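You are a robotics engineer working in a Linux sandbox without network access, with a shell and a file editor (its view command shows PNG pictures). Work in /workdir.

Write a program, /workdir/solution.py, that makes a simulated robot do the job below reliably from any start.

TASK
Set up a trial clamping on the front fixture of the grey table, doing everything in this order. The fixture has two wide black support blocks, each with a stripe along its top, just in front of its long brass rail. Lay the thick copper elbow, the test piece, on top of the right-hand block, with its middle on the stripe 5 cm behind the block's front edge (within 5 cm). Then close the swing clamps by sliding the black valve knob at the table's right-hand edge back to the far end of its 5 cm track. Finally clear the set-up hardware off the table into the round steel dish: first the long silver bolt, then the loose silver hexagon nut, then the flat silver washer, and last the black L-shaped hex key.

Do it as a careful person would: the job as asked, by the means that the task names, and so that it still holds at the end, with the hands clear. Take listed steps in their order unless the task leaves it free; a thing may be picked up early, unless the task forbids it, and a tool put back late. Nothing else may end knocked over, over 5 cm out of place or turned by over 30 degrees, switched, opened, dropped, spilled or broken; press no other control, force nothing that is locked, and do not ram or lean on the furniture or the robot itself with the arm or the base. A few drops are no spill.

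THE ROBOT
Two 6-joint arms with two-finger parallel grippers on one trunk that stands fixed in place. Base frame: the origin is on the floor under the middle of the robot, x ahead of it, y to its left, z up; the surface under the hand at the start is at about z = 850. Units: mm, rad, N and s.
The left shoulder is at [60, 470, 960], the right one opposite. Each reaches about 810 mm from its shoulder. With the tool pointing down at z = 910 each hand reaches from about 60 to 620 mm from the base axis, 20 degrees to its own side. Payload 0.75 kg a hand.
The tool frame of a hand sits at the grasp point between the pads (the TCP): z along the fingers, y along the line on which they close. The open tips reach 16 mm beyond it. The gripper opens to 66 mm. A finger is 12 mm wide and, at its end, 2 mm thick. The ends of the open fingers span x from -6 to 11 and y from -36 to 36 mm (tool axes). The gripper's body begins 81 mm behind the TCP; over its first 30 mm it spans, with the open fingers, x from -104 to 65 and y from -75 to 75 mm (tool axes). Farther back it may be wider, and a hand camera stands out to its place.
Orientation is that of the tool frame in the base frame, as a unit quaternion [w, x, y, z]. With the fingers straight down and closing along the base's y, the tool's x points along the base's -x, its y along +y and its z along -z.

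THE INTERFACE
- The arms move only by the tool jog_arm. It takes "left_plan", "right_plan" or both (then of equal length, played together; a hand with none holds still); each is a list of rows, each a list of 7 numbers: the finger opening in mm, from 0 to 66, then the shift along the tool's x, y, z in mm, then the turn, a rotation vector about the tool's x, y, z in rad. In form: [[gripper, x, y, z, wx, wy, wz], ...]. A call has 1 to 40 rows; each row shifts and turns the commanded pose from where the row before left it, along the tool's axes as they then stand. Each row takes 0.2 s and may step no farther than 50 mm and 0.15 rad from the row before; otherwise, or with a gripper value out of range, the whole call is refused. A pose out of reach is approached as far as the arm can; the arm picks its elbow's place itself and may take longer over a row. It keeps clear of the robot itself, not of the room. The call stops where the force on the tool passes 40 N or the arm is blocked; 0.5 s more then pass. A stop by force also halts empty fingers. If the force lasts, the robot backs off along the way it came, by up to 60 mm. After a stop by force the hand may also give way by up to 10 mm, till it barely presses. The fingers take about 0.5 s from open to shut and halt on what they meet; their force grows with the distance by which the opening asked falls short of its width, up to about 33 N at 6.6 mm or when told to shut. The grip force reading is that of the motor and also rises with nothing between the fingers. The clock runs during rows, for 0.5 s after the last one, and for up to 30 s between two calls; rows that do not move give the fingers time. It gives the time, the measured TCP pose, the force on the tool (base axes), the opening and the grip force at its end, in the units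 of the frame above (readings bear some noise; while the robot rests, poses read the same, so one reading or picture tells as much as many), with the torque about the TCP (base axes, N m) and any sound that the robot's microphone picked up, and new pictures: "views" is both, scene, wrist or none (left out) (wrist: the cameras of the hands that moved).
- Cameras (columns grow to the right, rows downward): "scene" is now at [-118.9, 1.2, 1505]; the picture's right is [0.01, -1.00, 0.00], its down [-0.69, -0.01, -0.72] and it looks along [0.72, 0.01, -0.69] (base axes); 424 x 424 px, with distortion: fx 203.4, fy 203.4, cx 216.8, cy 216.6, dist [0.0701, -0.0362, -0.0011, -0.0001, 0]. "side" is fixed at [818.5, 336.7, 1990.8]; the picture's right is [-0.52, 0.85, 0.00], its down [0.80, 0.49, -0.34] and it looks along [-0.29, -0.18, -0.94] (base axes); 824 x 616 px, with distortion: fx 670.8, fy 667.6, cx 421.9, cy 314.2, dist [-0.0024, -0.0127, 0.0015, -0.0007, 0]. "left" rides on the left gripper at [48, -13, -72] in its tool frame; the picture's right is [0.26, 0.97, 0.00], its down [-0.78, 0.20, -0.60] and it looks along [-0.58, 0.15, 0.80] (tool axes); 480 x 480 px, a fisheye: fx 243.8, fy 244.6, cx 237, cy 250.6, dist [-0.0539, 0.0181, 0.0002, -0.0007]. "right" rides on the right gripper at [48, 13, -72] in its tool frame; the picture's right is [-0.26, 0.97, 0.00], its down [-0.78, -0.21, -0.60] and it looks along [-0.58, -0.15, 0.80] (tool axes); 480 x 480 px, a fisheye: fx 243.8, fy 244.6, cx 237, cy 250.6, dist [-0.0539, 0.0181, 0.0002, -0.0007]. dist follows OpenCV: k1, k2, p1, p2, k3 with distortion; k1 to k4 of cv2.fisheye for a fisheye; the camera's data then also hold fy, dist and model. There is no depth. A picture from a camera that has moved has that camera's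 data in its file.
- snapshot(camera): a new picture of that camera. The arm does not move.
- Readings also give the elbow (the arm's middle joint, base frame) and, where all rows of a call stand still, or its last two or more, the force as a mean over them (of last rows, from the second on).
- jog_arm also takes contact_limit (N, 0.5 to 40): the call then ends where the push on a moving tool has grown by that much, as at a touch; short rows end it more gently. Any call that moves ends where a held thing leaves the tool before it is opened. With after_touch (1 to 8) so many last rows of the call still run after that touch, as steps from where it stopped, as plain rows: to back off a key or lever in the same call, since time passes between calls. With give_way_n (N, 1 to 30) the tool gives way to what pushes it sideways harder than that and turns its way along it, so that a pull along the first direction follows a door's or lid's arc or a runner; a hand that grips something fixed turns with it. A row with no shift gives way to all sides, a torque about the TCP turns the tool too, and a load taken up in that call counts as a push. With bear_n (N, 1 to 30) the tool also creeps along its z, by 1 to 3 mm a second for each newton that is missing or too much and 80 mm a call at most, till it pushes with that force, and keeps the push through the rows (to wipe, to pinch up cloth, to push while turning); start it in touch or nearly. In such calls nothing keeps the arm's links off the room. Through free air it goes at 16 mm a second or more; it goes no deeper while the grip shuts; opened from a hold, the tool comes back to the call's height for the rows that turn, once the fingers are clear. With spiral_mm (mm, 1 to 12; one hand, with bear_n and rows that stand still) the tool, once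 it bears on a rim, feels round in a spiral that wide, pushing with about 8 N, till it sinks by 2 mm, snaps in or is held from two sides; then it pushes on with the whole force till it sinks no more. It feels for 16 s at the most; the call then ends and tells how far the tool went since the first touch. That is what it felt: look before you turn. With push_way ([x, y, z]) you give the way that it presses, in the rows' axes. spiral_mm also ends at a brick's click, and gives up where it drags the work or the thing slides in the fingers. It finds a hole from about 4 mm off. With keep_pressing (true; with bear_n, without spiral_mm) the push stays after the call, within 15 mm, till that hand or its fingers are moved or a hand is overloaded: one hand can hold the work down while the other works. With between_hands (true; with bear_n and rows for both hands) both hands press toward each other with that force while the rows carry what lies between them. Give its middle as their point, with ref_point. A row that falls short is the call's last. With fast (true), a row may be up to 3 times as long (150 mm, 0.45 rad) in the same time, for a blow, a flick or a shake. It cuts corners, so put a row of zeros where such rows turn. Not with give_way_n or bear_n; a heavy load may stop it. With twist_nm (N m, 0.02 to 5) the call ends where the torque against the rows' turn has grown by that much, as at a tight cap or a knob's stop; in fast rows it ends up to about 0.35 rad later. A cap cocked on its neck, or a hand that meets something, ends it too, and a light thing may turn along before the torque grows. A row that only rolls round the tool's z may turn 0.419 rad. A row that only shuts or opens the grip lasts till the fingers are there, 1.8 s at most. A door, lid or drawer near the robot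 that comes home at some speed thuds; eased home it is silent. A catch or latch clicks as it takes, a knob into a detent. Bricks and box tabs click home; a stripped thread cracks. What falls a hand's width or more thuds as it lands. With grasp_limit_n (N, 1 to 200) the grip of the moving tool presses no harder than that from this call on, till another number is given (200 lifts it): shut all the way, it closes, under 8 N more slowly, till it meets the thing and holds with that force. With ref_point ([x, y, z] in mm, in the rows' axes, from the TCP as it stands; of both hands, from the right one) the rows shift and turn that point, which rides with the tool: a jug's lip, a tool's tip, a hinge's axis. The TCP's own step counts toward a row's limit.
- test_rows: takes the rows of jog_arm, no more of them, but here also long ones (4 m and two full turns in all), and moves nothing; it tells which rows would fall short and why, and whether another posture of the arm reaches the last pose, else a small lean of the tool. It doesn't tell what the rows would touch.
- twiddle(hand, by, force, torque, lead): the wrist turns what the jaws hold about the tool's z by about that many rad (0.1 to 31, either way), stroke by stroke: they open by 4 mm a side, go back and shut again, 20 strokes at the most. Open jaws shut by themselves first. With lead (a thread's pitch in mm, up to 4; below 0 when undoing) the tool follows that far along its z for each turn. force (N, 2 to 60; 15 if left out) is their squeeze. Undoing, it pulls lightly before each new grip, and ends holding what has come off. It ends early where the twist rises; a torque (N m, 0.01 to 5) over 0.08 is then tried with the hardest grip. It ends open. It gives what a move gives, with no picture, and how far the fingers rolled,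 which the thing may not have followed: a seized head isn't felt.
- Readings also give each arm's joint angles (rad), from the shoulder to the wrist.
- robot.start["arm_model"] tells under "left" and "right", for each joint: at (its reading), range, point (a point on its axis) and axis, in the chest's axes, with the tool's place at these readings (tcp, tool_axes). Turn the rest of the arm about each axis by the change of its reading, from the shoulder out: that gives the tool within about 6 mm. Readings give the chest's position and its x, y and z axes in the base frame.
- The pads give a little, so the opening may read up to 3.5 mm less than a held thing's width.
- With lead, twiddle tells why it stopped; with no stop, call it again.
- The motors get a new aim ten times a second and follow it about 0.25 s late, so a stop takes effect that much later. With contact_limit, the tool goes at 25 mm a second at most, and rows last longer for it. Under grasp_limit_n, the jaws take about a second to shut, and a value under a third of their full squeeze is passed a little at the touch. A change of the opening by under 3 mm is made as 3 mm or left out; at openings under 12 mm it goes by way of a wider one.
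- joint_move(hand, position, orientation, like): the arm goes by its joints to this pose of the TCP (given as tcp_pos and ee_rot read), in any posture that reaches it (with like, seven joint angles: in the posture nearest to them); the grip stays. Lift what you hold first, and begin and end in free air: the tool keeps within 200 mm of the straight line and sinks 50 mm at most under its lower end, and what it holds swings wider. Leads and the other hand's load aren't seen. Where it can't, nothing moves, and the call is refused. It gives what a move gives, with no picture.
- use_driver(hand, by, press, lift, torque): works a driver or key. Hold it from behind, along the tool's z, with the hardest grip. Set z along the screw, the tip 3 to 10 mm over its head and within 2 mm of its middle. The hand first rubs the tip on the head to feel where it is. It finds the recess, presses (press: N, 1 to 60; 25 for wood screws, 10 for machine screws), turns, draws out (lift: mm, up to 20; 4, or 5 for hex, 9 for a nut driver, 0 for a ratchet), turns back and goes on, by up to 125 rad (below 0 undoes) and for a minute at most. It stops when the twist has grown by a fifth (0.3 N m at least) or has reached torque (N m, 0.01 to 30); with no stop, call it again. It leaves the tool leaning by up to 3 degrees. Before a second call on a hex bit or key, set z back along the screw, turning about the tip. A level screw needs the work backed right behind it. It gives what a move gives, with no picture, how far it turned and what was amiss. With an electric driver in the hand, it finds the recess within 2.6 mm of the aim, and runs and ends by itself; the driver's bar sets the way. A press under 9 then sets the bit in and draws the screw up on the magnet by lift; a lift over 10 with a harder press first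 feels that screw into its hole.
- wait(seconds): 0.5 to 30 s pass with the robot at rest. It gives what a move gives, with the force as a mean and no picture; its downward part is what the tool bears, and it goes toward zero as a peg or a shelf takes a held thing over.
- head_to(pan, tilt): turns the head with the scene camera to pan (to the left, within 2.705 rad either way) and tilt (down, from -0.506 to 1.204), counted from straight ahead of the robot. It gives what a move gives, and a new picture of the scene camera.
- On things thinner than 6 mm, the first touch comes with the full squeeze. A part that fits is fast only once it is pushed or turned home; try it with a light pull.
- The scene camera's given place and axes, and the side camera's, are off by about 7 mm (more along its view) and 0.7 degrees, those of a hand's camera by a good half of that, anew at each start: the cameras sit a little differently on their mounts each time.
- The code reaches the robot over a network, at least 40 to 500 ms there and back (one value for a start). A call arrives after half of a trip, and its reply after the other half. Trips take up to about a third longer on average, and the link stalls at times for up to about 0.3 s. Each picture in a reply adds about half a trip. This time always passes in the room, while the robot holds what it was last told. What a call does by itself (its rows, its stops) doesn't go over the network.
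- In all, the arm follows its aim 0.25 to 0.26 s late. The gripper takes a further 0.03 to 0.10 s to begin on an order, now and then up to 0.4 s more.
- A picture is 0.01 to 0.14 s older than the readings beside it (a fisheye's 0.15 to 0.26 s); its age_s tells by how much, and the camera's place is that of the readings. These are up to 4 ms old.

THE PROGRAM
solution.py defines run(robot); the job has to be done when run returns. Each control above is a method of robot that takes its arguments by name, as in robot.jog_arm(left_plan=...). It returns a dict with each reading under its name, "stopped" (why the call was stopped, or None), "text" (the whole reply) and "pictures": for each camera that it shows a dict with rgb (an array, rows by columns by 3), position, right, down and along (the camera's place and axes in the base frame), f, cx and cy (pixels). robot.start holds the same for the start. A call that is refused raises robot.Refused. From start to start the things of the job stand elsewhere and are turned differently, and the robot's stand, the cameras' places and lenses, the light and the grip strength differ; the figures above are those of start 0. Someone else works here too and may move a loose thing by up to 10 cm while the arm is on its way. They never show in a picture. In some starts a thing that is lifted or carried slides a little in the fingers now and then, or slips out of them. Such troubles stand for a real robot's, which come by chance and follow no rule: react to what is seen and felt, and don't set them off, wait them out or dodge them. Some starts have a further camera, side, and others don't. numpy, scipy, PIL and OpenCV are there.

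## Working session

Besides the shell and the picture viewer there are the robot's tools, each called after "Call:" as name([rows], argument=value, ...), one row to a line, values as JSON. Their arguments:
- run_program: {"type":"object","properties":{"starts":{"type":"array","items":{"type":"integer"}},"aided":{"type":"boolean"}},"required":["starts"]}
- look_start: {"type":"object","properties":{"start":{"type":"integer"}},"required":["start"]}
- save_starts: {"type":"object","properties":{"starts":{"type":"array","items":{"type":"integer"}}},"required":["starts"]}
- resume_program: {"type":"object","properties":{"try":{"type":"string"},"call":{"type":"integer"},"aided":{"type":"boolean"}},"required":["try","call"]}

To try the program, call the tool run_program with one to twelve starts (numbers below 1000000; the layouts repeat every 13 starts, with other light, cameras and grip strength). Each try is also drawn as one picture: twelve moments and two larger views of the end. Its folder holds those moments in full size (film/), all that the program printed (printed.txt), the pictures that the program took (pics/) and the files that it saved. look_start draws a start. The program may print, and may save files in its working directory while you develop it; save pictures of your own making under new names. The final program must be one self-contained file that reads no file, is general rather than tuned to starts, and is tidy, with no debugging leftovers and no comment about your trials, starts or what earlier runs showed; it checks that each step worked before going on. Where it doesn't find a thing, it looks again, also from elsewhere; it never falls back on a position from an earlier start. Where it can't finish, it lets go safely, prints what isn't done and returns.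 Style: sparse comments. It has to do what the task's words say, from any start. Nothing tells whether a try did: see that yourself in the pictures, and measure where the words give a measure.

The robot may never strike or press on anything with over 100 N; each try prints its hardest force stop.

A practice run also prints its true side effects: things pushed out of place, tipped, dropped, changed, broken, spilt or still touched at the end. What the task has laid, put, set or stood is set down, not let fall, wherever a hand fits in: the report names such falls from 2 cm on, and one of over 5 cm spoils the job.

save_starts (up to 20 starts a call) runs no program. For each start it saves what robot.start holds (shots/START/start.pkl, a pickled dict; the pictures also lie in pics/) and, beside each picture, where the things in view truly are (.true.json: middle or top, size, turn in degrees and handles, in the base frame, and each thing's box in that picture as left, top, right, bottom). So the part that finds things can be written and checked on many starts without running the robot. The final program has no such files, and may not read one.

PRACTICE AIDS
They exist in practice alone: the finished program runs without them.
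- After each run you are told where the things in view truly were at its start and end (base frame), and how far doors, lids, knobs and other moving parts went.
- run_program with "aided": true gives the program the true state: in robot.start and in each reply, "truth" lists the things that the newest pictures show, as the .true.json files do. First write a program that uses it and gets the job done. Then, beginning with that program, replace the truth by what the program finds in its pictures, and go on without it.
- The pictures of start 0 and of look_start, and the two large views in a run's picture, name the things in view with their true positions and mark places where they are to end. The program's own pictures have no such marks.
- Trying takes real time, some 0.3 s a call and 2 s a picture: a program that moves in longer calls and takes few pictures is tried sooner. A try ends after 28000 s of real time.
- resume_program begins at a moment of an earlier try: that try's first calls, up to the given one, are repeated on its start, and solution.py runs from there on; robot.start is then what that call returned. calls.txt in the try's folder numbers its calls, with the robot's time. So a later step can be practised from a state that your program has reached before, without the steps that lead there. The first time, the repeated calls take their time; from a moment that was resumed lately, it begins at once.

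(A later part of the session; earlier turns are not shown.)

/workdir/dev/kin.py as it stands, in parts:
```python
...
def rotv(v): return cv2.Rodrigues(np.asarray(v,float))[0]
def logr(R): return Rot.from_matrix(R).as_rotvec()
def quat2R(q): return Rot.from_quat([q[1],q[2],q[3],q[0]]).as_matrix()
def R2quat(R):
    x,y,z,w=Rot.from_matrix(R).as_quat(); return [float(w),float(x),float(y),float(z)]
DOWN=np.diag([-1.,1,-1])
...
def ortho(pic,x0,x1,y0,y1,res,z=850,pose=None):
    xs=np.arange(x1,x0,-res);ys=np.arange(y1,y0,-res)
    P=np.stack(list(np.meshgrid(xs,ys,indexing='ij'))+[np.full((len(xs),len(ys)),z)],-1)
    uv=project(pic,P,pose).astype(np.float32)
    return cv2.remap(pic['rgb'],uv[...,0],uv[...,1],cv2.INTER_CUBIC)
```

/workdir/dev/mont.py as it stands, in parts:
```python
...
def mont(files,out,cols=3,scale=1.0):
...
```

View /workdir/v/a.png

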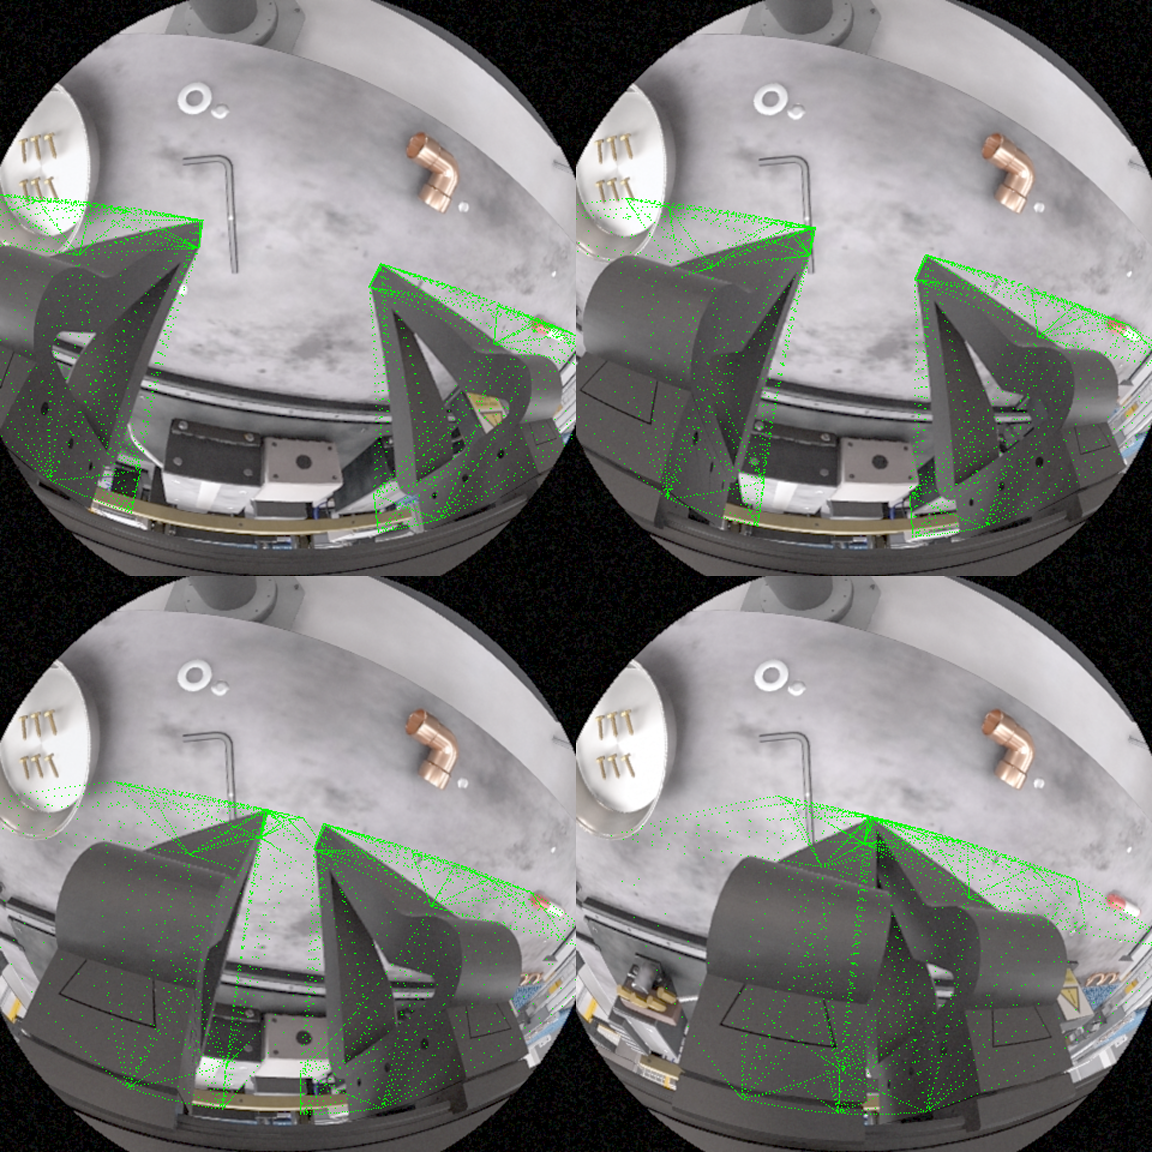

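```bash
cd /workdir
cat >> dev/kin.py <<'E'
def tool(az,tilt,roll=0):
    return rotv([0,0,az])@rotv([0,-tilt,0])@DOWN@rotv([0,0,roll])
def Rz(a): return rotv([0,0,a])
def Ry(a): return rotv([0,a,0])
def ik(hand,p,R):
    """ideal geometry; angles about +z,+y,+y,+z,+y,+z"""
    S=np.array([60,470 if hand=='left' else -470,960.])
    w=np.asarray(p)-200*R[:,2]-S
    az=np.arctan2(w[1],w[0]);r=np.hypot(w[0],w[1]);d=np.linalg.norm(w)
    L1=np.hypot(60,300);L2=300;off=np.arctan2(60,300)
    if d>L1+L2 or d<50: return None
    bend=np.arccos((d*d-L1*L1-L2*L2)/(2*L1*L2))
    a1=np.arctan2(r,w[2])-np.arctan2(L2*np.sin(bend),L1+L2*np.cos(bend))
    M=(Rz(az)@Ry(a1+bend)).T@R
    return np.array([az,a1-off,bend+off,np.arctan2(M[1,2],M[0,2]),np.arccos(M[2,2]),np.arctan2(M[2,1],-M[2,0])])
def fk(hand,q):
    S=np.array([60,470 if hand=='left' else -470,960.])
    A=Rz(q[0])@Ry(q[1]);B=A@Ry(q[2]);R=B@Rz(q[3])@Ry(q[4])@Rz(q[5])
    return S+A@[60,0,300]+B@[0,0,300]+R@[0,0,200],R
def joints(r,hand):
    q=np.array(r[hand+'_joint angles'])[[0,1,3,4,5,6]]
    return q*([-1,1,1,-1,1,-1] if hand=='left' else 1)
OFF={0:(0,0),1:(0,50),2:(0,0),3:(-100,500),4:(0,50),5:(0,0),6:(0,100),7:(0,100),8:(0,0),9:(-100,400),10:(0,-400),11:(0,0),12:(0,0)}
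E
python3 - <<'E'
import sys; sys.path.insert(0,'/workdir/dev')
from kin import *
import pickle
np.set_printoptions(precision=3,suppress=True)
log=pickle.load(open('/workdir/runs/002_start0/log.pkl','rb'))
for n,k,r in log:
    if n=='joint_move':
        h=k['hand'];q=joints(r,h);p,R=fk(h,q)
        print(h,p-r[h+'_tcp_pos'],logr(R.T@quat2R(r[h+'_ee_rot'])),1000*(q-ik(h,k['position'],quat2R(k['orientation']))).round(4))
E
cp dev/kin.py solution.py; cat >> solution.py <<'E'

import pickle
def run(robot):
    np.set_printoptions(precision=1,suppress=True,linewidth=200)
    log=[('start',None,robot.start,None)]
    tr=robot.start['truth']; tr=tr['things'] if isinstance(tr,dict) else tr
    th={t['name']:t for t in tr}
    off=np.array(th['clamp slide valve']['centre'])-[599,-248,884]
    rng=np.random.default_rng(int(robot.start['pictures']['scene']['f']*10))
    cmd={}
    def call(n,**k):
        try: r=getattr(robot,n)(**k)
        except robot.Refused as e:
            print(n,'refused',e); return None
        log.append((n,k,r,dict(cmd)))
        if r['stopped']: print(n,r['stopped'])
        return r
    def jm(h,p,R):
        cmd[h]=(np.array(p,float),R)
        return call('joint_move',hand=h,position=list(map(float,p)),orientation=R2quat(R))
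    def jog(h,p,R,g,step=30,views='none'):
        p0,R0=cmd[h];q0=ik(h,p0,R0);w=logr(R0.T@R)
        n=int(max(np.linalg.norm(p-p0)/step,np.linalg.norm(w)/.14))+1
        rows=[];Rc=R0
        for i in range(n):
            rows.append([g,*map(float,Rc.T@(p-p0)/n),*map(float,w/n)]);Rc=Rc@rotv(w/n)
        cmd[h]=(p,R)
        return call('jog_arm',**{h+'_plan':rows},views=views)
    park={'left':([230,560,1120],tool(.5,0)),'right':([230,-560,1120],tool(-.5,0))}
    for h in park: jm(h,*park[h])
    c=off+[450,100,850]
    call('head_to',pan=float(np.arctan2(c[1],c[0]+120)),tilt=.8)
    for h in park:
        S=np.array([60,470 if h=='left' else -470,960.])
        n=0
        for t in range(300):
            if n>=7: break
            p=off+[rng.uniform(330,530),rng.uniform(-260,400),rng.uniform(955,1060) if n<3 else rng.uniform(930,960)]
            az=np.arctan2(*(p-S)[[1,0]])
            R=tool(az+rng.uniform(-.5,.5),rng.uniform(0,.5)*(rng.random()<.6),rng.uniform(-1.2,1.2))
            qs=[ik(h,p+[0,0,z],R) for z in (0,50)]
            if any(q is None or q[2]<.5 or q[4]>2.1 or q[4]<.6 or q[1]>1.15 for q in qs) or np.hypot(*(p-S)[:2])<250: continue
            n+=1
            r=jm(h,p+[0,0,50],R)
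            if r is None or r['stopped']: continue
            g=float(rng.choice([66,66,45]))
            jog(h,p+[0,0,20],R,g,15,'wrist')
            jog(h,p+np.r_[rng.normal(0,4,2),10],R@rotv(rng.normal(0,.03,3)),g,15)
            jog(h,p+np.r_[rng.normal(0,4,2),0],R,g,15,'wrist' if n%2 else 'none')
            jog(h,p+[0,0,50],R,g,25,'wrist' if n%3==0 else 'none')
        jm(h,*park[h])
    pickle.dump(log,open('log.pkl','wb'))
E
```

```text
left [ 0.173 -0.199 -0.413] [ 0.     0.    -0.001] [-3.7  1.1  0.8 -2.   1.4 -6.7]
left [ 0.231 -0.313 -0.328] [ 0.001 -0.002 -0.002] [ 2.1  6.5  8.9 -0.  11.   0.1]
left [ 0.019 -0.52  -0.558] [-0.002 -0.002 -0.001] [  4.9  44.3 -10.1  -0.   11.2   3.9]
left [ 0.688  0.167 -0.135] [-0.001  0.001 -0.001] [-5.3 35.5 -9.2  2.   8.1 -9.3]
left [ 0.18  -0.084 -0.866] [ 0.002 -0.002 -0.   ] [ 2.5 10.5  8.1  2.   2.9  0.5]
left [ 0.528  0.064 -0.697] [-0.001 -0.002 -0.002] [-2.9 41.8 -5.2 -0.3  8.3 -5.7]
left [ 0.54   0.069 -0.279] [ 0.001 -0.    -0.001] [ -5.1   5.7  12.6  10.    2.1 -11.8]
left [ 0.454 -0.67  -0.83 ] [ 0.     0.    -0.003] [-0.9  9.2 10.6 -2.1 15.5  7.7]
left [ 0.318  0.006 -0.836] [-0.    -0.002 -0.001] [-2.  39.1 -2.3 -0.  -8.4  3. ]
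right [ 0.235  0.35  -0.63 ] [-0.001 -0.     0.   ] [ 3.  39.8  2.1  3.  -1.5  3. ]
right [ 0.521  0.183 -0.324] [ 0.001 -0.001  0.   ] [-4.4 34.2 -2.6  2.   0.9 -7.4]
right [ 0.297 -0.35  -1.108] [-0.    -0.002 -0.   ] [-4.7 11.8  9.6  2.8  3.6  0.8]
right [ 0.374  0.209 -0.139] [-0.    -0.001  0.   ] [ 2.7 48.  -7.2  0.2  6.6 -1.6]
right [ 0.491 -0.411  0.098] [ 0.     0.    -0.001] [-4.5 43.5 -9.9  8.1 12.2 -7.9]
right [ 0.527 -0.305 -0.281] [-0. -0. -0.] [ 2.  34.7 -6.9 -2.  -1.4  2. ]
```

Call:
run_program(starts=[1,3,4,8,10,19], aided=true)

```text
start 1: the program ran to its end; ended at 102 s after 75 calls; force stops 0; side effects: none; picture: runs/003_start1/film.png
truly, at the start (base frame, mm): copper elbow middle [520.0, 299.0, 862.0], turned 154.0 degrees; front fixture top [745.0, 405.0, 940.0], turned -90.0 degrees; clamp slide valve middle [599.0, -198.0, 884.0], slid to 0.0 (shut 0.0, open 50.0); bolt middle [364.0, -125.0, 859.0], turned 78.0 degrees; screw dish middle [477.0, -43.0, 871.0], turned 3.0 degrees; nut middle [539.0, -191.0, 854.0], turned -133.0 degrees; washer middle [481.0, 129.0, 851.0], turned -71.0 degrees; hex key middle [527.0, 109.0, 852.0], turned 79.0 degrees; screw middle [463.0, -62.0, 867.0], turned 3.0 degrees; screw middle [461.0, -44.0, 867.0], turned 11.0 degrees; screw middle [460.0, -26.0, 867.0], turned 19.0 degrees; screw middle [499.0, -60.0, 867.0], turned 7.0 degrees; screw middle [497.0, -42.0, 867.0], turned 15.0 degrees; screw middle [496.0, -24.0, 867.0], turned 23.0 degrees
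truly, at the end (base frame, mm): copper elbow middle [520.0, 299.0, 862.0], turned 154.0 degrees; front fixture top [745.0, 405.0, 940.0], turned -90.0 degrees; clamp slide valve middle [599.0, -198.0, 884.0], slid to 0.0 (shut 0.0, open 50.0); bolt middle [364.0, -125.0, 859.0], turned 78.0 degrees; screw dish middle [477.0, -43.0, 871.0], turned 3.0 degrees; nut middle [539.0, -191.0, 854.0], turned -133.0 degrees; washer middle [481.0, 129.0, 851.0], turned -71.0 degrees; hex key middle [527.0, 109.0, 852.0], turned 79.0 degrees; marker pen middle [504.0, 602.0, 859.0], turned -90.0 degrees
truly, parts that move: clamp slide valve slides from 0 (shut) to 50 (open) mm: 0 at the start, 0 to 0 on the way, 0 at the end; front inner swing clamp turns from -3 (shut) to 78 (open) degrees: 78 at the start, 78 to 78 on the way, 78 at the end

start 3: the program ran to its end; ended at 50 s after 40 calls; force stops 0; side effects: none; picture: runs/003_start3/film.png
truly, at the start (base frame, mm): copper elbow middle [392.0, 839.0, 862.0], turned 71.0 degrees; front fixture top [645.0, 855.0, 940.0], turned -90.0 degrees; clamp slide valve middle [499.0, 252.0, 884.0], slid to 0.0 (shut 0.0, open 50.0); bolt middle [301.0, 336.0, 859.0], turned 81.0 degrees; screw dish middle [258.0, 551.0, 871.0], turned 177.0 degrees; nut middle [391.0, 371.0, 854.0], turned -120.0 degrees; washer middle [377.0, 747.0, 851.0], turned -116.0 degrees; hex key middle [301.0, 718.0, 852.0], turned 104.0 degrees; screw middle [273.0, 532.0, 867.0], turned -167.0 degrees; screw middle [274.0, 550.0, 867.0], turned -175.0 degrees; screw middle [238.0, 534.0, 867.0], turned -163.0 degrees; screw middle [274.0, 568.0, 867.0], turned 177.0 degrees; screw middle [238.0, 552.0, 867.0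], turned -171.0 degrees; screw middle [238.0, 570.0, 867.0], turned -179.0 degrees
truly, at the end (base frame, mm): copper elbow middle [392.0, 839.0, 862.0], turned 71.0 degrees; front fixture top [645.0, 855.0, 940.0], turned -90.0 degrees; clamp slide valve middle [499.0, 252.0, 884.0], slid to 0.0 (shut 0.0, open 50.0); bolt middle [301.0, 336.0, 859.0], turned 81.0 degrees; screw dish middle [258.0, 551.0, 871.0], turned 177.0 degrees; nut middle [391.0, 371.0, 854.0], turned -120.0 degrees; washer middle [377.0, 747.0, 851.0], turned -116.0 degrees; hex key middle [301.0, 718.0, 852.0], turned 104.0 degrees; screw middle [238.0, 570.0, 867.0], turned -179.0 degrees
truly, parts that move: clamp slide valve slides from 0 (shut) to 50 (open) mm: 0 at the start, 0 to 0 on the way, 0 at the end; front inner swing clamp turns from -3 (shut) to 78 (open) degrees: 78 at the start, 78 to 78 on the way, 78 at the end

start 4: the program ran to its end; ended at 105 s after 75 calls; force stops 0; side effects: none; picture: runs/003_start4/film.png
truly, at the start (base frame, mm): copper elbow middle [456.0, 378.0, 862.0], turned 142.0 degrees; front fixture top [745.0, 405.0, 940.0], turned -90.0 degrees; clamp slide valve middle [599.0, -198.0, 884.0], slid to 0.0 (shut 0.0, open 50.0); bolt middle [442.0, -170.0, 859.0], turned 158.0 degrees; screw dish middle [468.0, 18.0, 871.0], turned 27.0 degrees; nut middle [441.0, -227.0, 854.0], turned 170.0 degrees; washer middle [414.0, 183.0, 851.0], turned 162.0 degrees; hex key middle [333.0, 188.0, 852.0], turned 124.0 degrees; screw middle [445.0, 27.0, 867.0], turned 43.0 degrees; screw middle [477.0, 43.0, 867.0], turned 47.0 degrees; screw middle [453.0, 11.0, 867.0], turned 35.0 degrees; screw middle [462.0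, -5.0, 867.0], turned 27.0 degrees; screw middle [485.0, 27.0, 867.0], turned 39.0 degrees; screw middle [494.0, 11.0, 867.0], turned 31.0 degrees
truly, at the end (base frame, mm): copper elbow middle [456.0, 378.0, 862.0], turned 142.0 degrees; front fixture top [745.0, 405.0, 940.0], turned -90.0 degrees; clamp slide valve middle [599.0, -198.0, 884.0], slid to 0.0 (shut 0.0, open 50.0); bolt middle [442.0, -170.0, 859.0], turned 158.0 degrees; screw dish middle [468.0, 18.0, 871.0], turned 27.0 degrees; nut middle [441.0, -227.0, 854.0], turned 170.0 degrees; washer middle [414.0, 183.0, 851.0], turned 162.0 degrees; hex key middle [333.0, 188.0, 852.0], turned 124.0 degrees; marker pen middle [423.0, 680.0, 859.0], turned -90.0 degrees
truly, parts that move: clamp slide valve slides from 0 (shut) to 50 (open) mm: 0 at the start, 0 to 0 on the way, 0 at the end

start 8: the program ran to its end; ended at 96 s after 75 calls; force stops 0; side effects: none; picture: runs/003_start8/film.png
truly, at the start (base frame, mm): copper elbow middle [358.0, 395.0, 862.0], turned 103.0 degrees; front fixture top [745.0, 355.0, 940.0], turned -90.0 degrees; clamp slide valve middle [599.0, -248.0, 884.0], slid to 0.0 (shut 0.0, open 50.0); bolt middle [441.0, -105.0, 859.0], turned -155.0 degrees; screw dish middle [394.0, 135.0, 871.0], turned 0.0 degrees; nut middle [472.0, -182.0, 854.0], turned -152.0 degrees; washer middle [424.0, 227.0, 851.0], turned -12.0 degrees; hex key middle [399.0, 298.0, 852.0], turned 121.0 degrees; screw middle [378.0, 135.0, 867.0], turned 8.0 degrees; screw middle [379.0, 117.0, 867.0], turned 0.0 degrees; screw middle [378.0, 153.0, 867.0], turned 16.0 degrees; screw middle [414.0, 135.0, 867.0], turned 12.0 degrees; screw middle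 [415.0, 117.0, 867.0], turned 4.0 degrees; screw middle [414.0, 153.0, 867.0], turned 20.0 degrees
truly, at the end (base frame, mm): copper elbow middle [358.0, 395.0, 862.0], turned 103.0 degrees; front fixture top [745.0, 355.0, 940.0], turned -90.0 degrees; clamp slide valve middle [599.0, -248.0, 884.0], slid to 0.0 (shut 0.0, open 50.0); bolt middle [441.0, -105.0, 859.0], turned -155.0 degrees; screw dish middle [394.0, 135.0, 871.0], turned 0.0 degrees; nut middle [472.0, -182.0, 854.0], turned -152.0 degrees; washer middle [424.0, 227.0, 851.0], turned -12.0 degrees; hex key middle [399.0, 298.0, 852.0], turned 121.0 degrees; marker pen middle [423.0, 704.0, 859.0], turned -90.0 degrees
truly, parts that move: clamp slide valve slides from 0 (shut) to 50 (open) mm: 0 at the start, 0 to 0 on the way, 0 at the end; front inner swing clamp turns from -3 (shut) to 78 (open) degrees: 78 at the start, 78 to 78 on the way, 78 at the end

start 10: the program ran to its end; ended at 60 s after 45 calls; force stops 0; side effects: none; picture: runs/003_start10/film.png
truly, at the start (base frame, mm): copper elbow middle [404.0, -145.0, 862.0], turned -73.0 degrees; front fixture top [745.0, -45.0, 940.0], turned -90.0 degrees; clamp slide valve middle [599.0, -648.0, 884.0], slid to 0.0 (shut 0.0, open 50.0); bolt middle [355.0, -652.0, 859.0], turned -162.0 degrees; screw dish middle [390.0, -427.0, 871.0], turned -90.0 degrees; nut middle [422.0, -526.0, 854.0], turned 89.0 degrees; washer middle [548.0, -290.0, 851.0], turned 163.0 degrees; hex key middle [455.0, -258.0, 852.0], turned -84.0 degrees; screw middle [372.0, -448.0, 867.0], turned -86.0 degrees; screw middle [390.0, -447.0, 867.0], turned -78.0 degrees; screw middle [372.0, -412.0, 867.0], turned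 -90.0 degrees; screw middle [408.0, -447.0, 867.0], turned -70.0 degrees; screw middle [390.0, -411.0, 867.0], turned -82.0 degrees; screw middle [408.0, -411.0, 867.0], turned -74.0 degrees; marker pen middle [423.0, 235.0, 859.0], turned -90.0 degrees
truly, at the end (base frame, mm): copper elbow middle [404.0, -145.0, 862.0], turned -73.0 degrees; front fixture top [745.0, -45.0, 940.0], turned -90.0 degrees; clamp slide valve middle [599.0, -648.0, 884.0], slid to 0.0 (shut 0.0, open 50.0); bolt middle [355.0, -652.0, 859.0], turned -162.0 degrees; screw dish middle [390.0, -427.0, 871.0], turned -90.0 degrees; nut middle [422.0, -526.0, 854.0], turned 89.0 degrees; washer middle [548.0, -290.0, 851.0], turned 163.0 degrees; hex key middle [455.0, -258.0, 852.0], turned -84.0 degrees; screw middle [372.0, -448.0, 867.0], turned -86.0 degrees; screw middle [390.0, -447.0, 867.0], turned -78.0 degrees; screw middle [372.0, -412.0, 867.0], turned -90.0 degrees; screw middle [408.0, -447.0, 867.0], turned -70.0 degrees; screw middle [390.0, -411.0, 867.0], turned -82.0 degrees; screw middle [408.0, -411.0, 867.0], turned -74.0 degrees
truly, parts that move: clamp slide valve slides from 0 (shut) to 50 (open) mm: 0 at the start, 0 to 0 on the way, 0 at the end; front inner swing clamp turns from -3 (shut) to 78 (open) degrees: 78 at the start, 78 to 78 on the way, 78 at the end

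start 19: the program ran to its end; ended at 88 s after 75 calls; force stops 0; side effects: none; picture: runs/003_start19/film.png
truly, at the start (base frame, mm): copper elbow middle [356.0, 389.0, 862.0], turned 171.0 degrees; front fixture top [745.0, 455.0, 940.0], turned -90.0 degrees; clamp slide valve middle [599.0, -148.0, 884.0], slid to 0.0 (shut 0.0, open 50.0); bolt middle [309.0, -54.0, 859.0], turned 105.0 degrees; screw dish middle [407.0, 179.0, 871.0], turned 90.0 degrees; nut middle [371.0, 64.0, 854.0], turned -80.0 degrees; washer middle [530.0, 299.0, 851.0], turned -40.0 degrees; hex key middle [449.0, 360.0, 852.0], turned -5.0 degrees; screw middle [389.0, 198.0, 867.0], turned 110.0 degrees; screw middle [407.0, 198.0, 867.0], turned 102.0 degrees; screw middle [425.0, 200.0, 867.0], turned 94.0 degrees; screw middle [389.0, 162.0, 867.0], turned 106.0 degrees; screw middle [407.0, 162.0, 867.0], turned 98.0 degrees; screw middle [425.0, 164.0, 867.0], turned 90.0 degrees
truly, at the end (base frame, mm): copper elbow middle [356.0, 389.0, 862.0], turned 171.0 degrees; front fixture top [745.0, 455.0, 940.0], turned -90.0 degrees; clamp slide valve middle [599.0, -148.0, 884.0], slid to 0.0 (shut 0.0, open 50.0); bolt middle [309.0, -54.0, 859.0], turned 105.0 degrees; screw dish middle [407.0, 179.0, 871.0], turned 90.0 degrees; nut middle [371.0, 64.0, 854.0], turned -80.0 degrees; washer middle [530.0, 299.0, 851.0], turned -40.0 degrees; hex key middle [449.0, 360.0, 852.0], turned -5.0 degrees; marker pen middle [423.0, 841.0, 859.0], turned -90.0 degrees
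truly, parts that move: clamp slide valve slides from 0 (shut) to 50 (open) mm: 0 at the start, 0 to 0 on the way, 0 at the end
```

```bash
cd /workdir; cat > dev/servo.py <<'E'
import sys; sys.path.insert(0,'/workdir/dev')
from kin import *
import pickle,glob
np.set_printoptions(precision=1,suppress=True,linewidth=200)
rows=[]
for f in sorted(glob.glob('/workdir/runs/003_*/log.pkl')):
    log=pickle.load(open(f,'rb'));prev={}
    for n,k,r,cmd in log:
        if n not in('joint_move','jog_arm'): continue
        h=k.get('hand') or ('left' if 'left_plan' in k else 'right')
        qc=ik(h,*cmd[h]);q=joints(r,h)
        if h in prev: rows.append((f[-18:-8],n,h,qc,q,prev[h][0],prev[h][1],np.array(r[h+'_tcp_pos'])-cmd[h][0]))
        prev[h]=(qc,q)
pickle.dump(rows,open('/workdir/dev/servo.pkl','wb'))
for f,n,h,qc,q,qc0,q0,e in rows[:32]:
    print(n[:3],h[0],'dcmd',(1000*(qc-qc0)).round().astype(int),'err',(1000*(q-qc)).round().astype(int),'xyz',e)
E
python3 dev/servo.py; python3 -c "import matplotlib" 
```

```text
joi l dcmd [-842  275   47  -93 -726  316] err [ 2  2 -4  7  7 -6] xyz [-0.2  2.4  0.2]
jog l dcmd [   0   13   88   -6 -101   11] err [-3  2 -6 10  9 -9] xyz [-0.3  0.7  1.1]
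jog l dcmd [  4  14  24  -7 -48   5] err [-2  2  0  3  2  0] xyz [-0.5  0.  -0.4]
jog l dcmd [-20  -7  38  10 -22 -16] err [ 1 10 -9  0 11 -1] xyz [ 0.2  0.5 -1. ]
jog l dcmd [  16  -20 -150    3  171    0] err [-1 30 15  0 -5  1] xyz [ -0.4  -0.2 -15.9]
joi l dcmd [ -226   652  -999   103   563 -1551] err [  3  -1  25  -3 -14   5] xyz [-0.4  1.2 -6.9]
jog l dcmd [   0  -28  146    0 -118   -1] err [ 2 32 -3 -3  4  6] xyz [  2.4  -1.  -14.9]
jog l dcmd [ -5  -5  47  19 -78 -27] err [ 6 37 -4 -8 11  6] xyz [  1.8   0.  -17.4]
jog l dcmd [  4  23  -7 -19  20  26] err [-1 15  8  2 -9 -6] xyz [ 0.8 -0.6 -8.8]
jog l dcmd [   1   11 -187    0  176    3] err [ 0  9 11  2 -2 -5] xyz [-0.4  0.3 -7.5]
joi l dcmd [ 226 -472  829  -10 -169  623] err [-1 36 -5  0  4 -6] xyz [  2.2  -1.2 -10.5]
jog l dcmd [  0  14  85   0 -99   0] err [-1 21 -6  0  7 -1] xyz [ 0.7 -0.7 -4.6]
jog l dcmd [-14   8  25  31  -9 -11] err [-1 13 -3 -1  2  0] xyz [ 0.4 -0.4 -2.9]
jog l dcmd [ 23  14  17 -31 -56  20] err [ 0 -2  0  2  7 -1] xyz [-2.   0.6  0.7]
jog l dcmd [  -9  -36 -128    0  164   -9] err [ 2 35 14  2 -3  5] xyz [ -0.4   1.3 -15.7]
joi l dcmd [-427  447 -434 -127 -262 1341] err [ 4  7 11  3  8 -5] xyz [-1.6  4.4 -7.9]
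jog l dcmd [  0  17  75  -5 -91  13] err [ 0  3 -5  3 10 -5] xyz [-0.6  1.1 -0.9]
jog l dcmd [ -9   8  22  12 -39 -86] err [-1  2 -2  2  9  0] xyz [-0.9  1.1 -1. ]
jog l dcmd [  4   7  23 -15 -21  90] err [-4  2  1  3  2 -8] xyz [-1.5 -0.1 -1.3]
jog l dcmd [   5  -31 -120    8  151  -16] err [-3 33 14  0 -6  1] xyz [ -3.   -0.3 -21.5]
joi l dcmd [   44  -239   309   318   -94 -2320] err [-1 42 -4 -8  4  8] xyz [ -0.2  -2.1 -17.6]
jog l dcmd [  0  22  73  10 -93 -21] err [-1 18 -4 -6  6 -1] xyz [-1.1 -0.8 -7.1]
jog l dcmd [-14  31  -8  36   2   2] err [ 2  0  6 -7 -1 -3] xyz [-1.4  1.1 -1.5]
jog l dcmd [ 12 -37  87 -26 -72 -22] err [-3 39  0  0  1  2] xyz [ -1.2  -0.1 -16.4]
jog l dcmd [   2  -16 -152  -20  163   41] err [-3 39 14  1 -1 -6] xyz [ -2.5   0.5 -21.3]
joi l dcmd [ -67  -60  104 -199  138 2290] err [ 2 39 -3  3 -1 -3] xyz [  2.   -0.9 -13.9]
jog l dcmd [  0  26  70   0 -96   1] err [ 2 13 -2  1  4  3] xyz [-0.1  1.2 -4.2]
jog l dcmd [-13  13  18  -1 -23  19] err [ 4  5 -4  0  4 -1] xyz [ 1.   0.9 -0.5]
jog l dcmd [ -6   4  31   3 -43 -38] err [ 1  5 -9  1 11  2] xyz [0.7 0.5 0.5]
jog l dcmd [  19  -43 -119   -1  162   18] err [-3 36 18  5 -8 -3] xyz [ -2.3   1.8 -19.2]
joi l dcmd [  501  -279   280     8    90 -1810] err [-3 28 -2 -2 -4  1] xyz [ 1.8 -1.9 -7.4]
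jog l dcmd [   0   28   76    0 -104    0] err [-1  1 -5 -2  4 -1] xyz [ 0.1 -0.4  1.3]Traceback (most recent call last):
  File "<string>", line 1, in <module>
    import matplotlib
ModuleNotFoundError: No module named 'matplotlib'
```

```bash
cd /workdir; cat > dev/servo2.py <<'E'
import sys; sys.path.insert(0,'/workdir/dev')
from kin import *
import pickle
from scipy.optimize import least_squares
np.set_printoptions(precision=1,suppress=True,linewidth=200)
rows=pickle.load(open('/workdir/dev/servo.pkl','rb'))
rows=[r for r in rows if r[1]=='jog_arm']
qc=np.array([r[3] for r in rows]);q=np.array([r[4] for r in rows]);q0=np.array([r[6] for r in rows]);qc0=np.array([r[5] for r in rows])
rw=(60*np.cos(q[:,1])+300*np.sin(q[:,1])+300*np.sin(q[:,1]+q[:,2]))/400-1
fa=np.sin(q[:,1]+q[:,2])-.9
pred=np.zeros_like(q)
for j in range(6):
    F=rw if j==1 else fa*0
    def m(x): return np.clip(q0[:,j],qc[:,j]+(x[0]+x[2]*F)/1000,qc[:,j]+(x[1]+x[3]*F)/1000)
    o=least_squares(lambda x:1000*(m(x)-q[:,j]),[-1,20,0,0] if j==1 else [-3,3,0,0]);pred[:,j]=m(o.x)
    print(j,o.x,'rms',o.fun.std(),'raw',1000*(q-qc)[:,j].std())
e=np.array([fk('left',a)[0]-fk('left',b)[0] for a,b in zip(pred,q)]);print(e.std(0),np.abs(e).max(0))
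W=1600;img=np.full((700,W,3),255,np.uint8)
for j in range(6):
    ox=j%3*530+265;oy=j//3*350+200
    cv2.line(img,(ox-250,oy),(ox+250,oy),(0,0,0));cv2.line(img,(ox,oy-170),(ox,oy+100),(0,0,0))
    for i in range(len(q)):
        d=1000*(qc[i,j]-q0[i,j]);e=1000*(q[i,j]-qc[i,j])
        cv2.circle(img,(int(ox+np.clip(d*2,-250,250)),int(oy-e*4)),2,(255,0,0) if rows[i][2]=='left' else (0,0,255),-1)
cv2.imwrite('/workdir/v/a.png',img)
E
python3 dev/servo2.py
```

```text
0 [-3.   2.6  0.   0. ] rms 1.9184396226889977 raw 3.1540701282195545
1 [ 3.4 38.1  8.8 34.2] rms 2.5295730844368194 raw 15.450819822278007
2 [-3.7 16.8  0.   0. ] rms 4.6942405089321415 raw 10.470786205221872
3 [-3.4  3.6  0.   0. ] rms 2.80378796870153 raw 4.051509039881507
4 [-6.7  6.5  0.   0. ] rms 4.01481143763643 raw 7.293253037816347
5 [-4.1  3.8  0.   0. ] rms 3.3520395211380327 raw 4.912806498188708
[0.7 0.6 1.6] [2.6 2.3 8.2]
```

View /workdir/v/a.png

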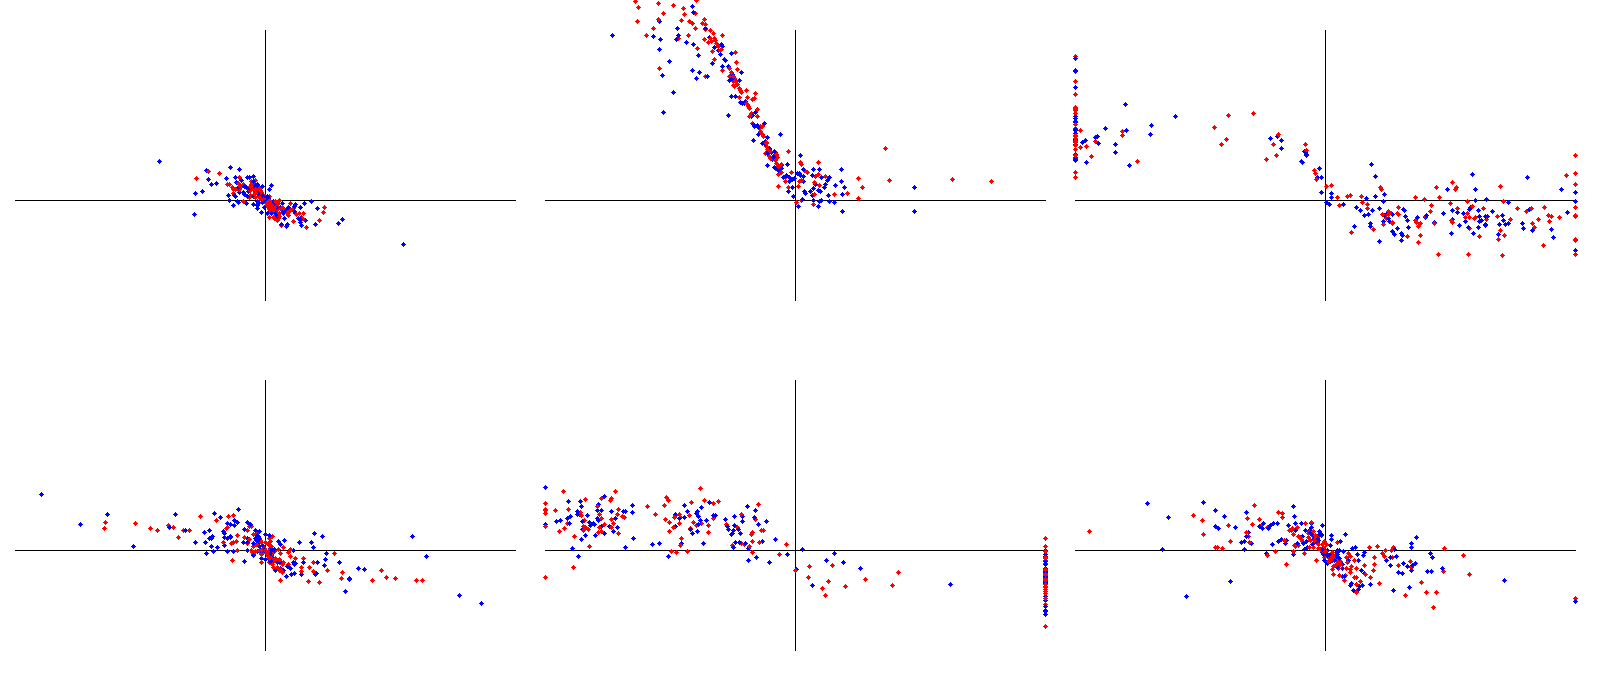

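```bash
cd /workdir
python3 - <<'E'
import sys; sys.path.insert(0,'/workdir/dev')
from kin import *; from mont import mont
import pickle,glob
ims=[]
for s in (1,3,4,8,10,19):
    log=pickle.load(open(f'/workdir/runs/003_start{s}/log.pkl','rb'))
    p=[r for n,k,r,c in log if n=='head_to'][0]['pictures']['scene'];dx,dy=OFF[s%13]
    ims.append(ortho(p,230+dx,1030+dx,-420+dy,1000+dy,1.75)[...,::-1])
mont(ims,'/workdir/v/a.png',2)
E
```

```text
(no output)
```

View /workdir/v/a.png

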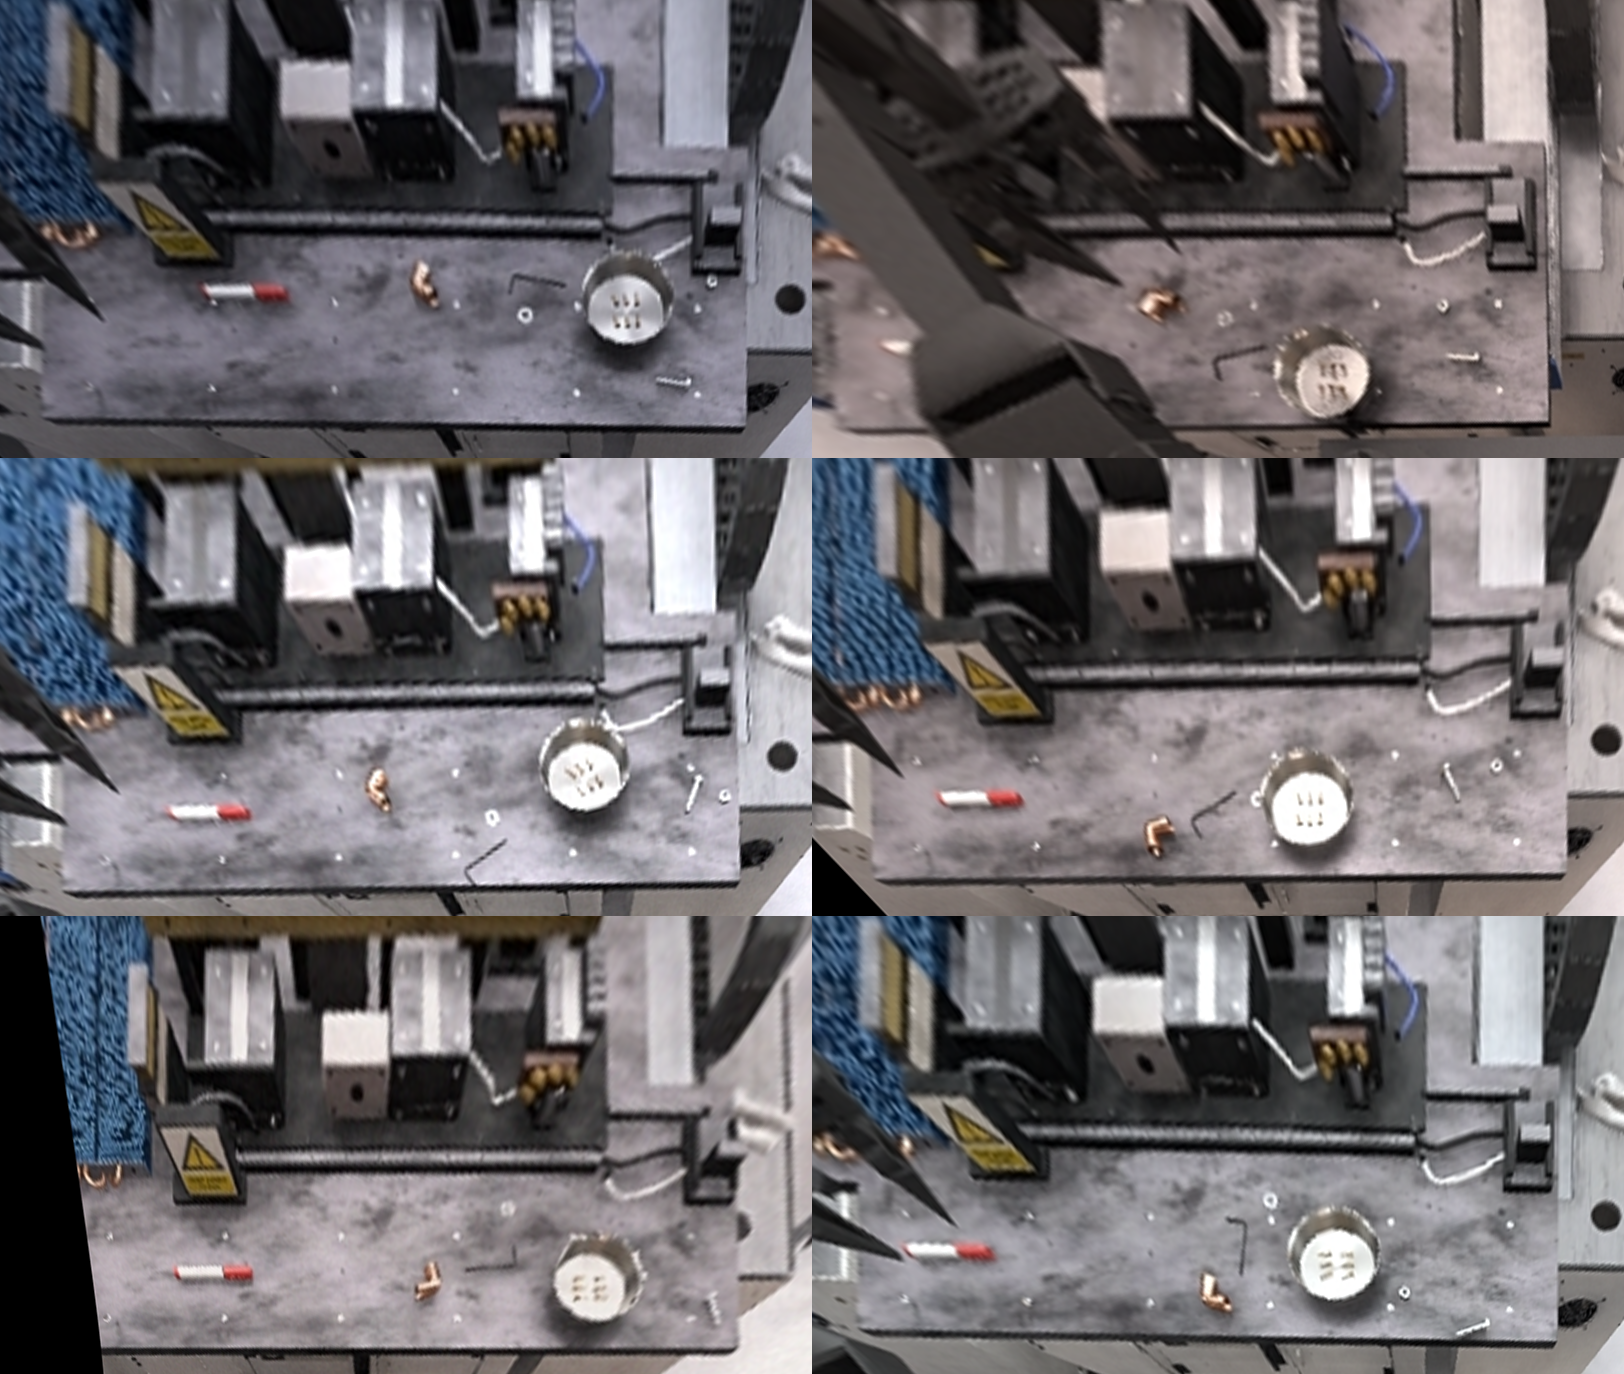

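```bash
cd /workdir; cat > dev/anchor.py <<'E'
import sys; sys.path.insert(0,'/workdir/dev')
from kin import *
m=cv2.imread('/workdir/dev/map0.png');g=m[...,1].astype(np.float32)
d=cv2.GaussianBlur(g,(0,0),3)-cv2.GaussianBlur(g,(0,0),6)
A=[];B=[]
for x,v in ((500,402),(350,552)):
    for k,u in enumerate((1216,1006,797,588,378,168)):
        w=d[v-6:v+7,u-6:u+7];w=np.maximum(w-.5*w.max(),0);yy,xx=np.mgrid[-6:7,-6:7]
        A.append([u+(w*xx).sum()/w.sum(),v+(w*yy).sum()/w.sum()]);B.append([1000-(-220+210*k),900-x])
A=np.array(A);B=np.array(B,float);print((A-B).round(1))
H=cv2.estimateAffinePartial2D(A,B,method=cv2.LMEDS)[0];print(H,(np.c_[A,np.ones(12)]@H.T-B).round(1))
cv2.imwrite('/workdir/dev/map1.png',cv2.warpAffine(m,H,(m.shape[1],m.shape[0]),flags=cv2.INTER_CUBIC))
import pickle,json
poses=pickle.load(open('/workdir/dev/sideposes.pkl','rb'))
E=[]
for s in range(20):
    pic=pickle.load(open(f'/workdir/shots/{s}/start.pkl','rb'))['pictures']['side'];dx,dy=OFF[s%13]
    for t in json.load(open(f'/workdir/shots/{s}/pics/000_side.true.json'))['things']:
        if t['name']!='washer': continue
        c=t['centre'];o=ortho(pic,c[0]-30,c[0]+30,c[1]-30,c[1]+30,.5,852.5,poses[s])[...,1].astype(np.float32)
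        r=np.hypot(*np.mgrid[-30:31,-30:31])*.5;T=((r<12)&(r>6.5)).astype(np.float32)
        _,q,_,(u,v)=cv2.minMaxLoc(cv2.matchTemplate(o,T,cv2.TM_CCOEFF_NORMED))
        p=np.array([c[0]+30-(v+30)*.5-dx,c[1]+30-(u+30)*.5-dy]);uv=H@[1000-p[1],900-p[0],1]
        if q>.6:E.append([900-uv[1]+dx-c[0],1000-uv[0]+dy-c[1]])
print(np.round(E,1),np.median(E,0))
E
python3 dev/anchor.py | tr '\n' ' '
```

```text
[[-5.4  0.4]  [-3.9  0.5]  [-3.   0.7]  [-2.2  0.6]  [-1.7  1.7]  [-1.   1.5]  [-5.9 -2. ]  [-4.  -0.4]  [-3.6 -1.5]  [-2.4  0. ]  [-1.7  0.5]  [-0.8 -0.4]] [[ 1.00416288e+00 -8.87152805e-04  4.32631222e-01]  [ 8.87152805e-04  1.00416288e+00 -2.84821265e+00]] [[-0.2  0.3]  [ 0.3  0.2]  [ 0.4  0.2]  [ 0.3 -0. ]  [-0.1  0.8]  [-0.3  0.4]  [-0.9 -1.5]  [ 0.2 -0. ]  [-0.3 -1.3]  [-0.  -0. ]  [-0.2  0.3]  [-0.1 -0.8]] [[-1.7 -0.3]  [-1.7 -0.9]  [-1.9 -0.6]  [-2.1 -0.2]  [-1.9 -0.6]  [-1.4 -0.2]  [-1.4  0.1]  [-2.3 -0.2]  [-2.1 -0.1]  [-1.9 -0.8]  [-1.6 -0.6]  [-1.5 -0.4]  [-1.7 -0.3]  [-2.2 -0.4]  [-2.4 -0.6]  [-1.6 -0.2]  [-1.9 -0.6]  [-2.5 -0.2]  [-1.9 -0.4]] [-1.91443321 -0.37813965] 
```

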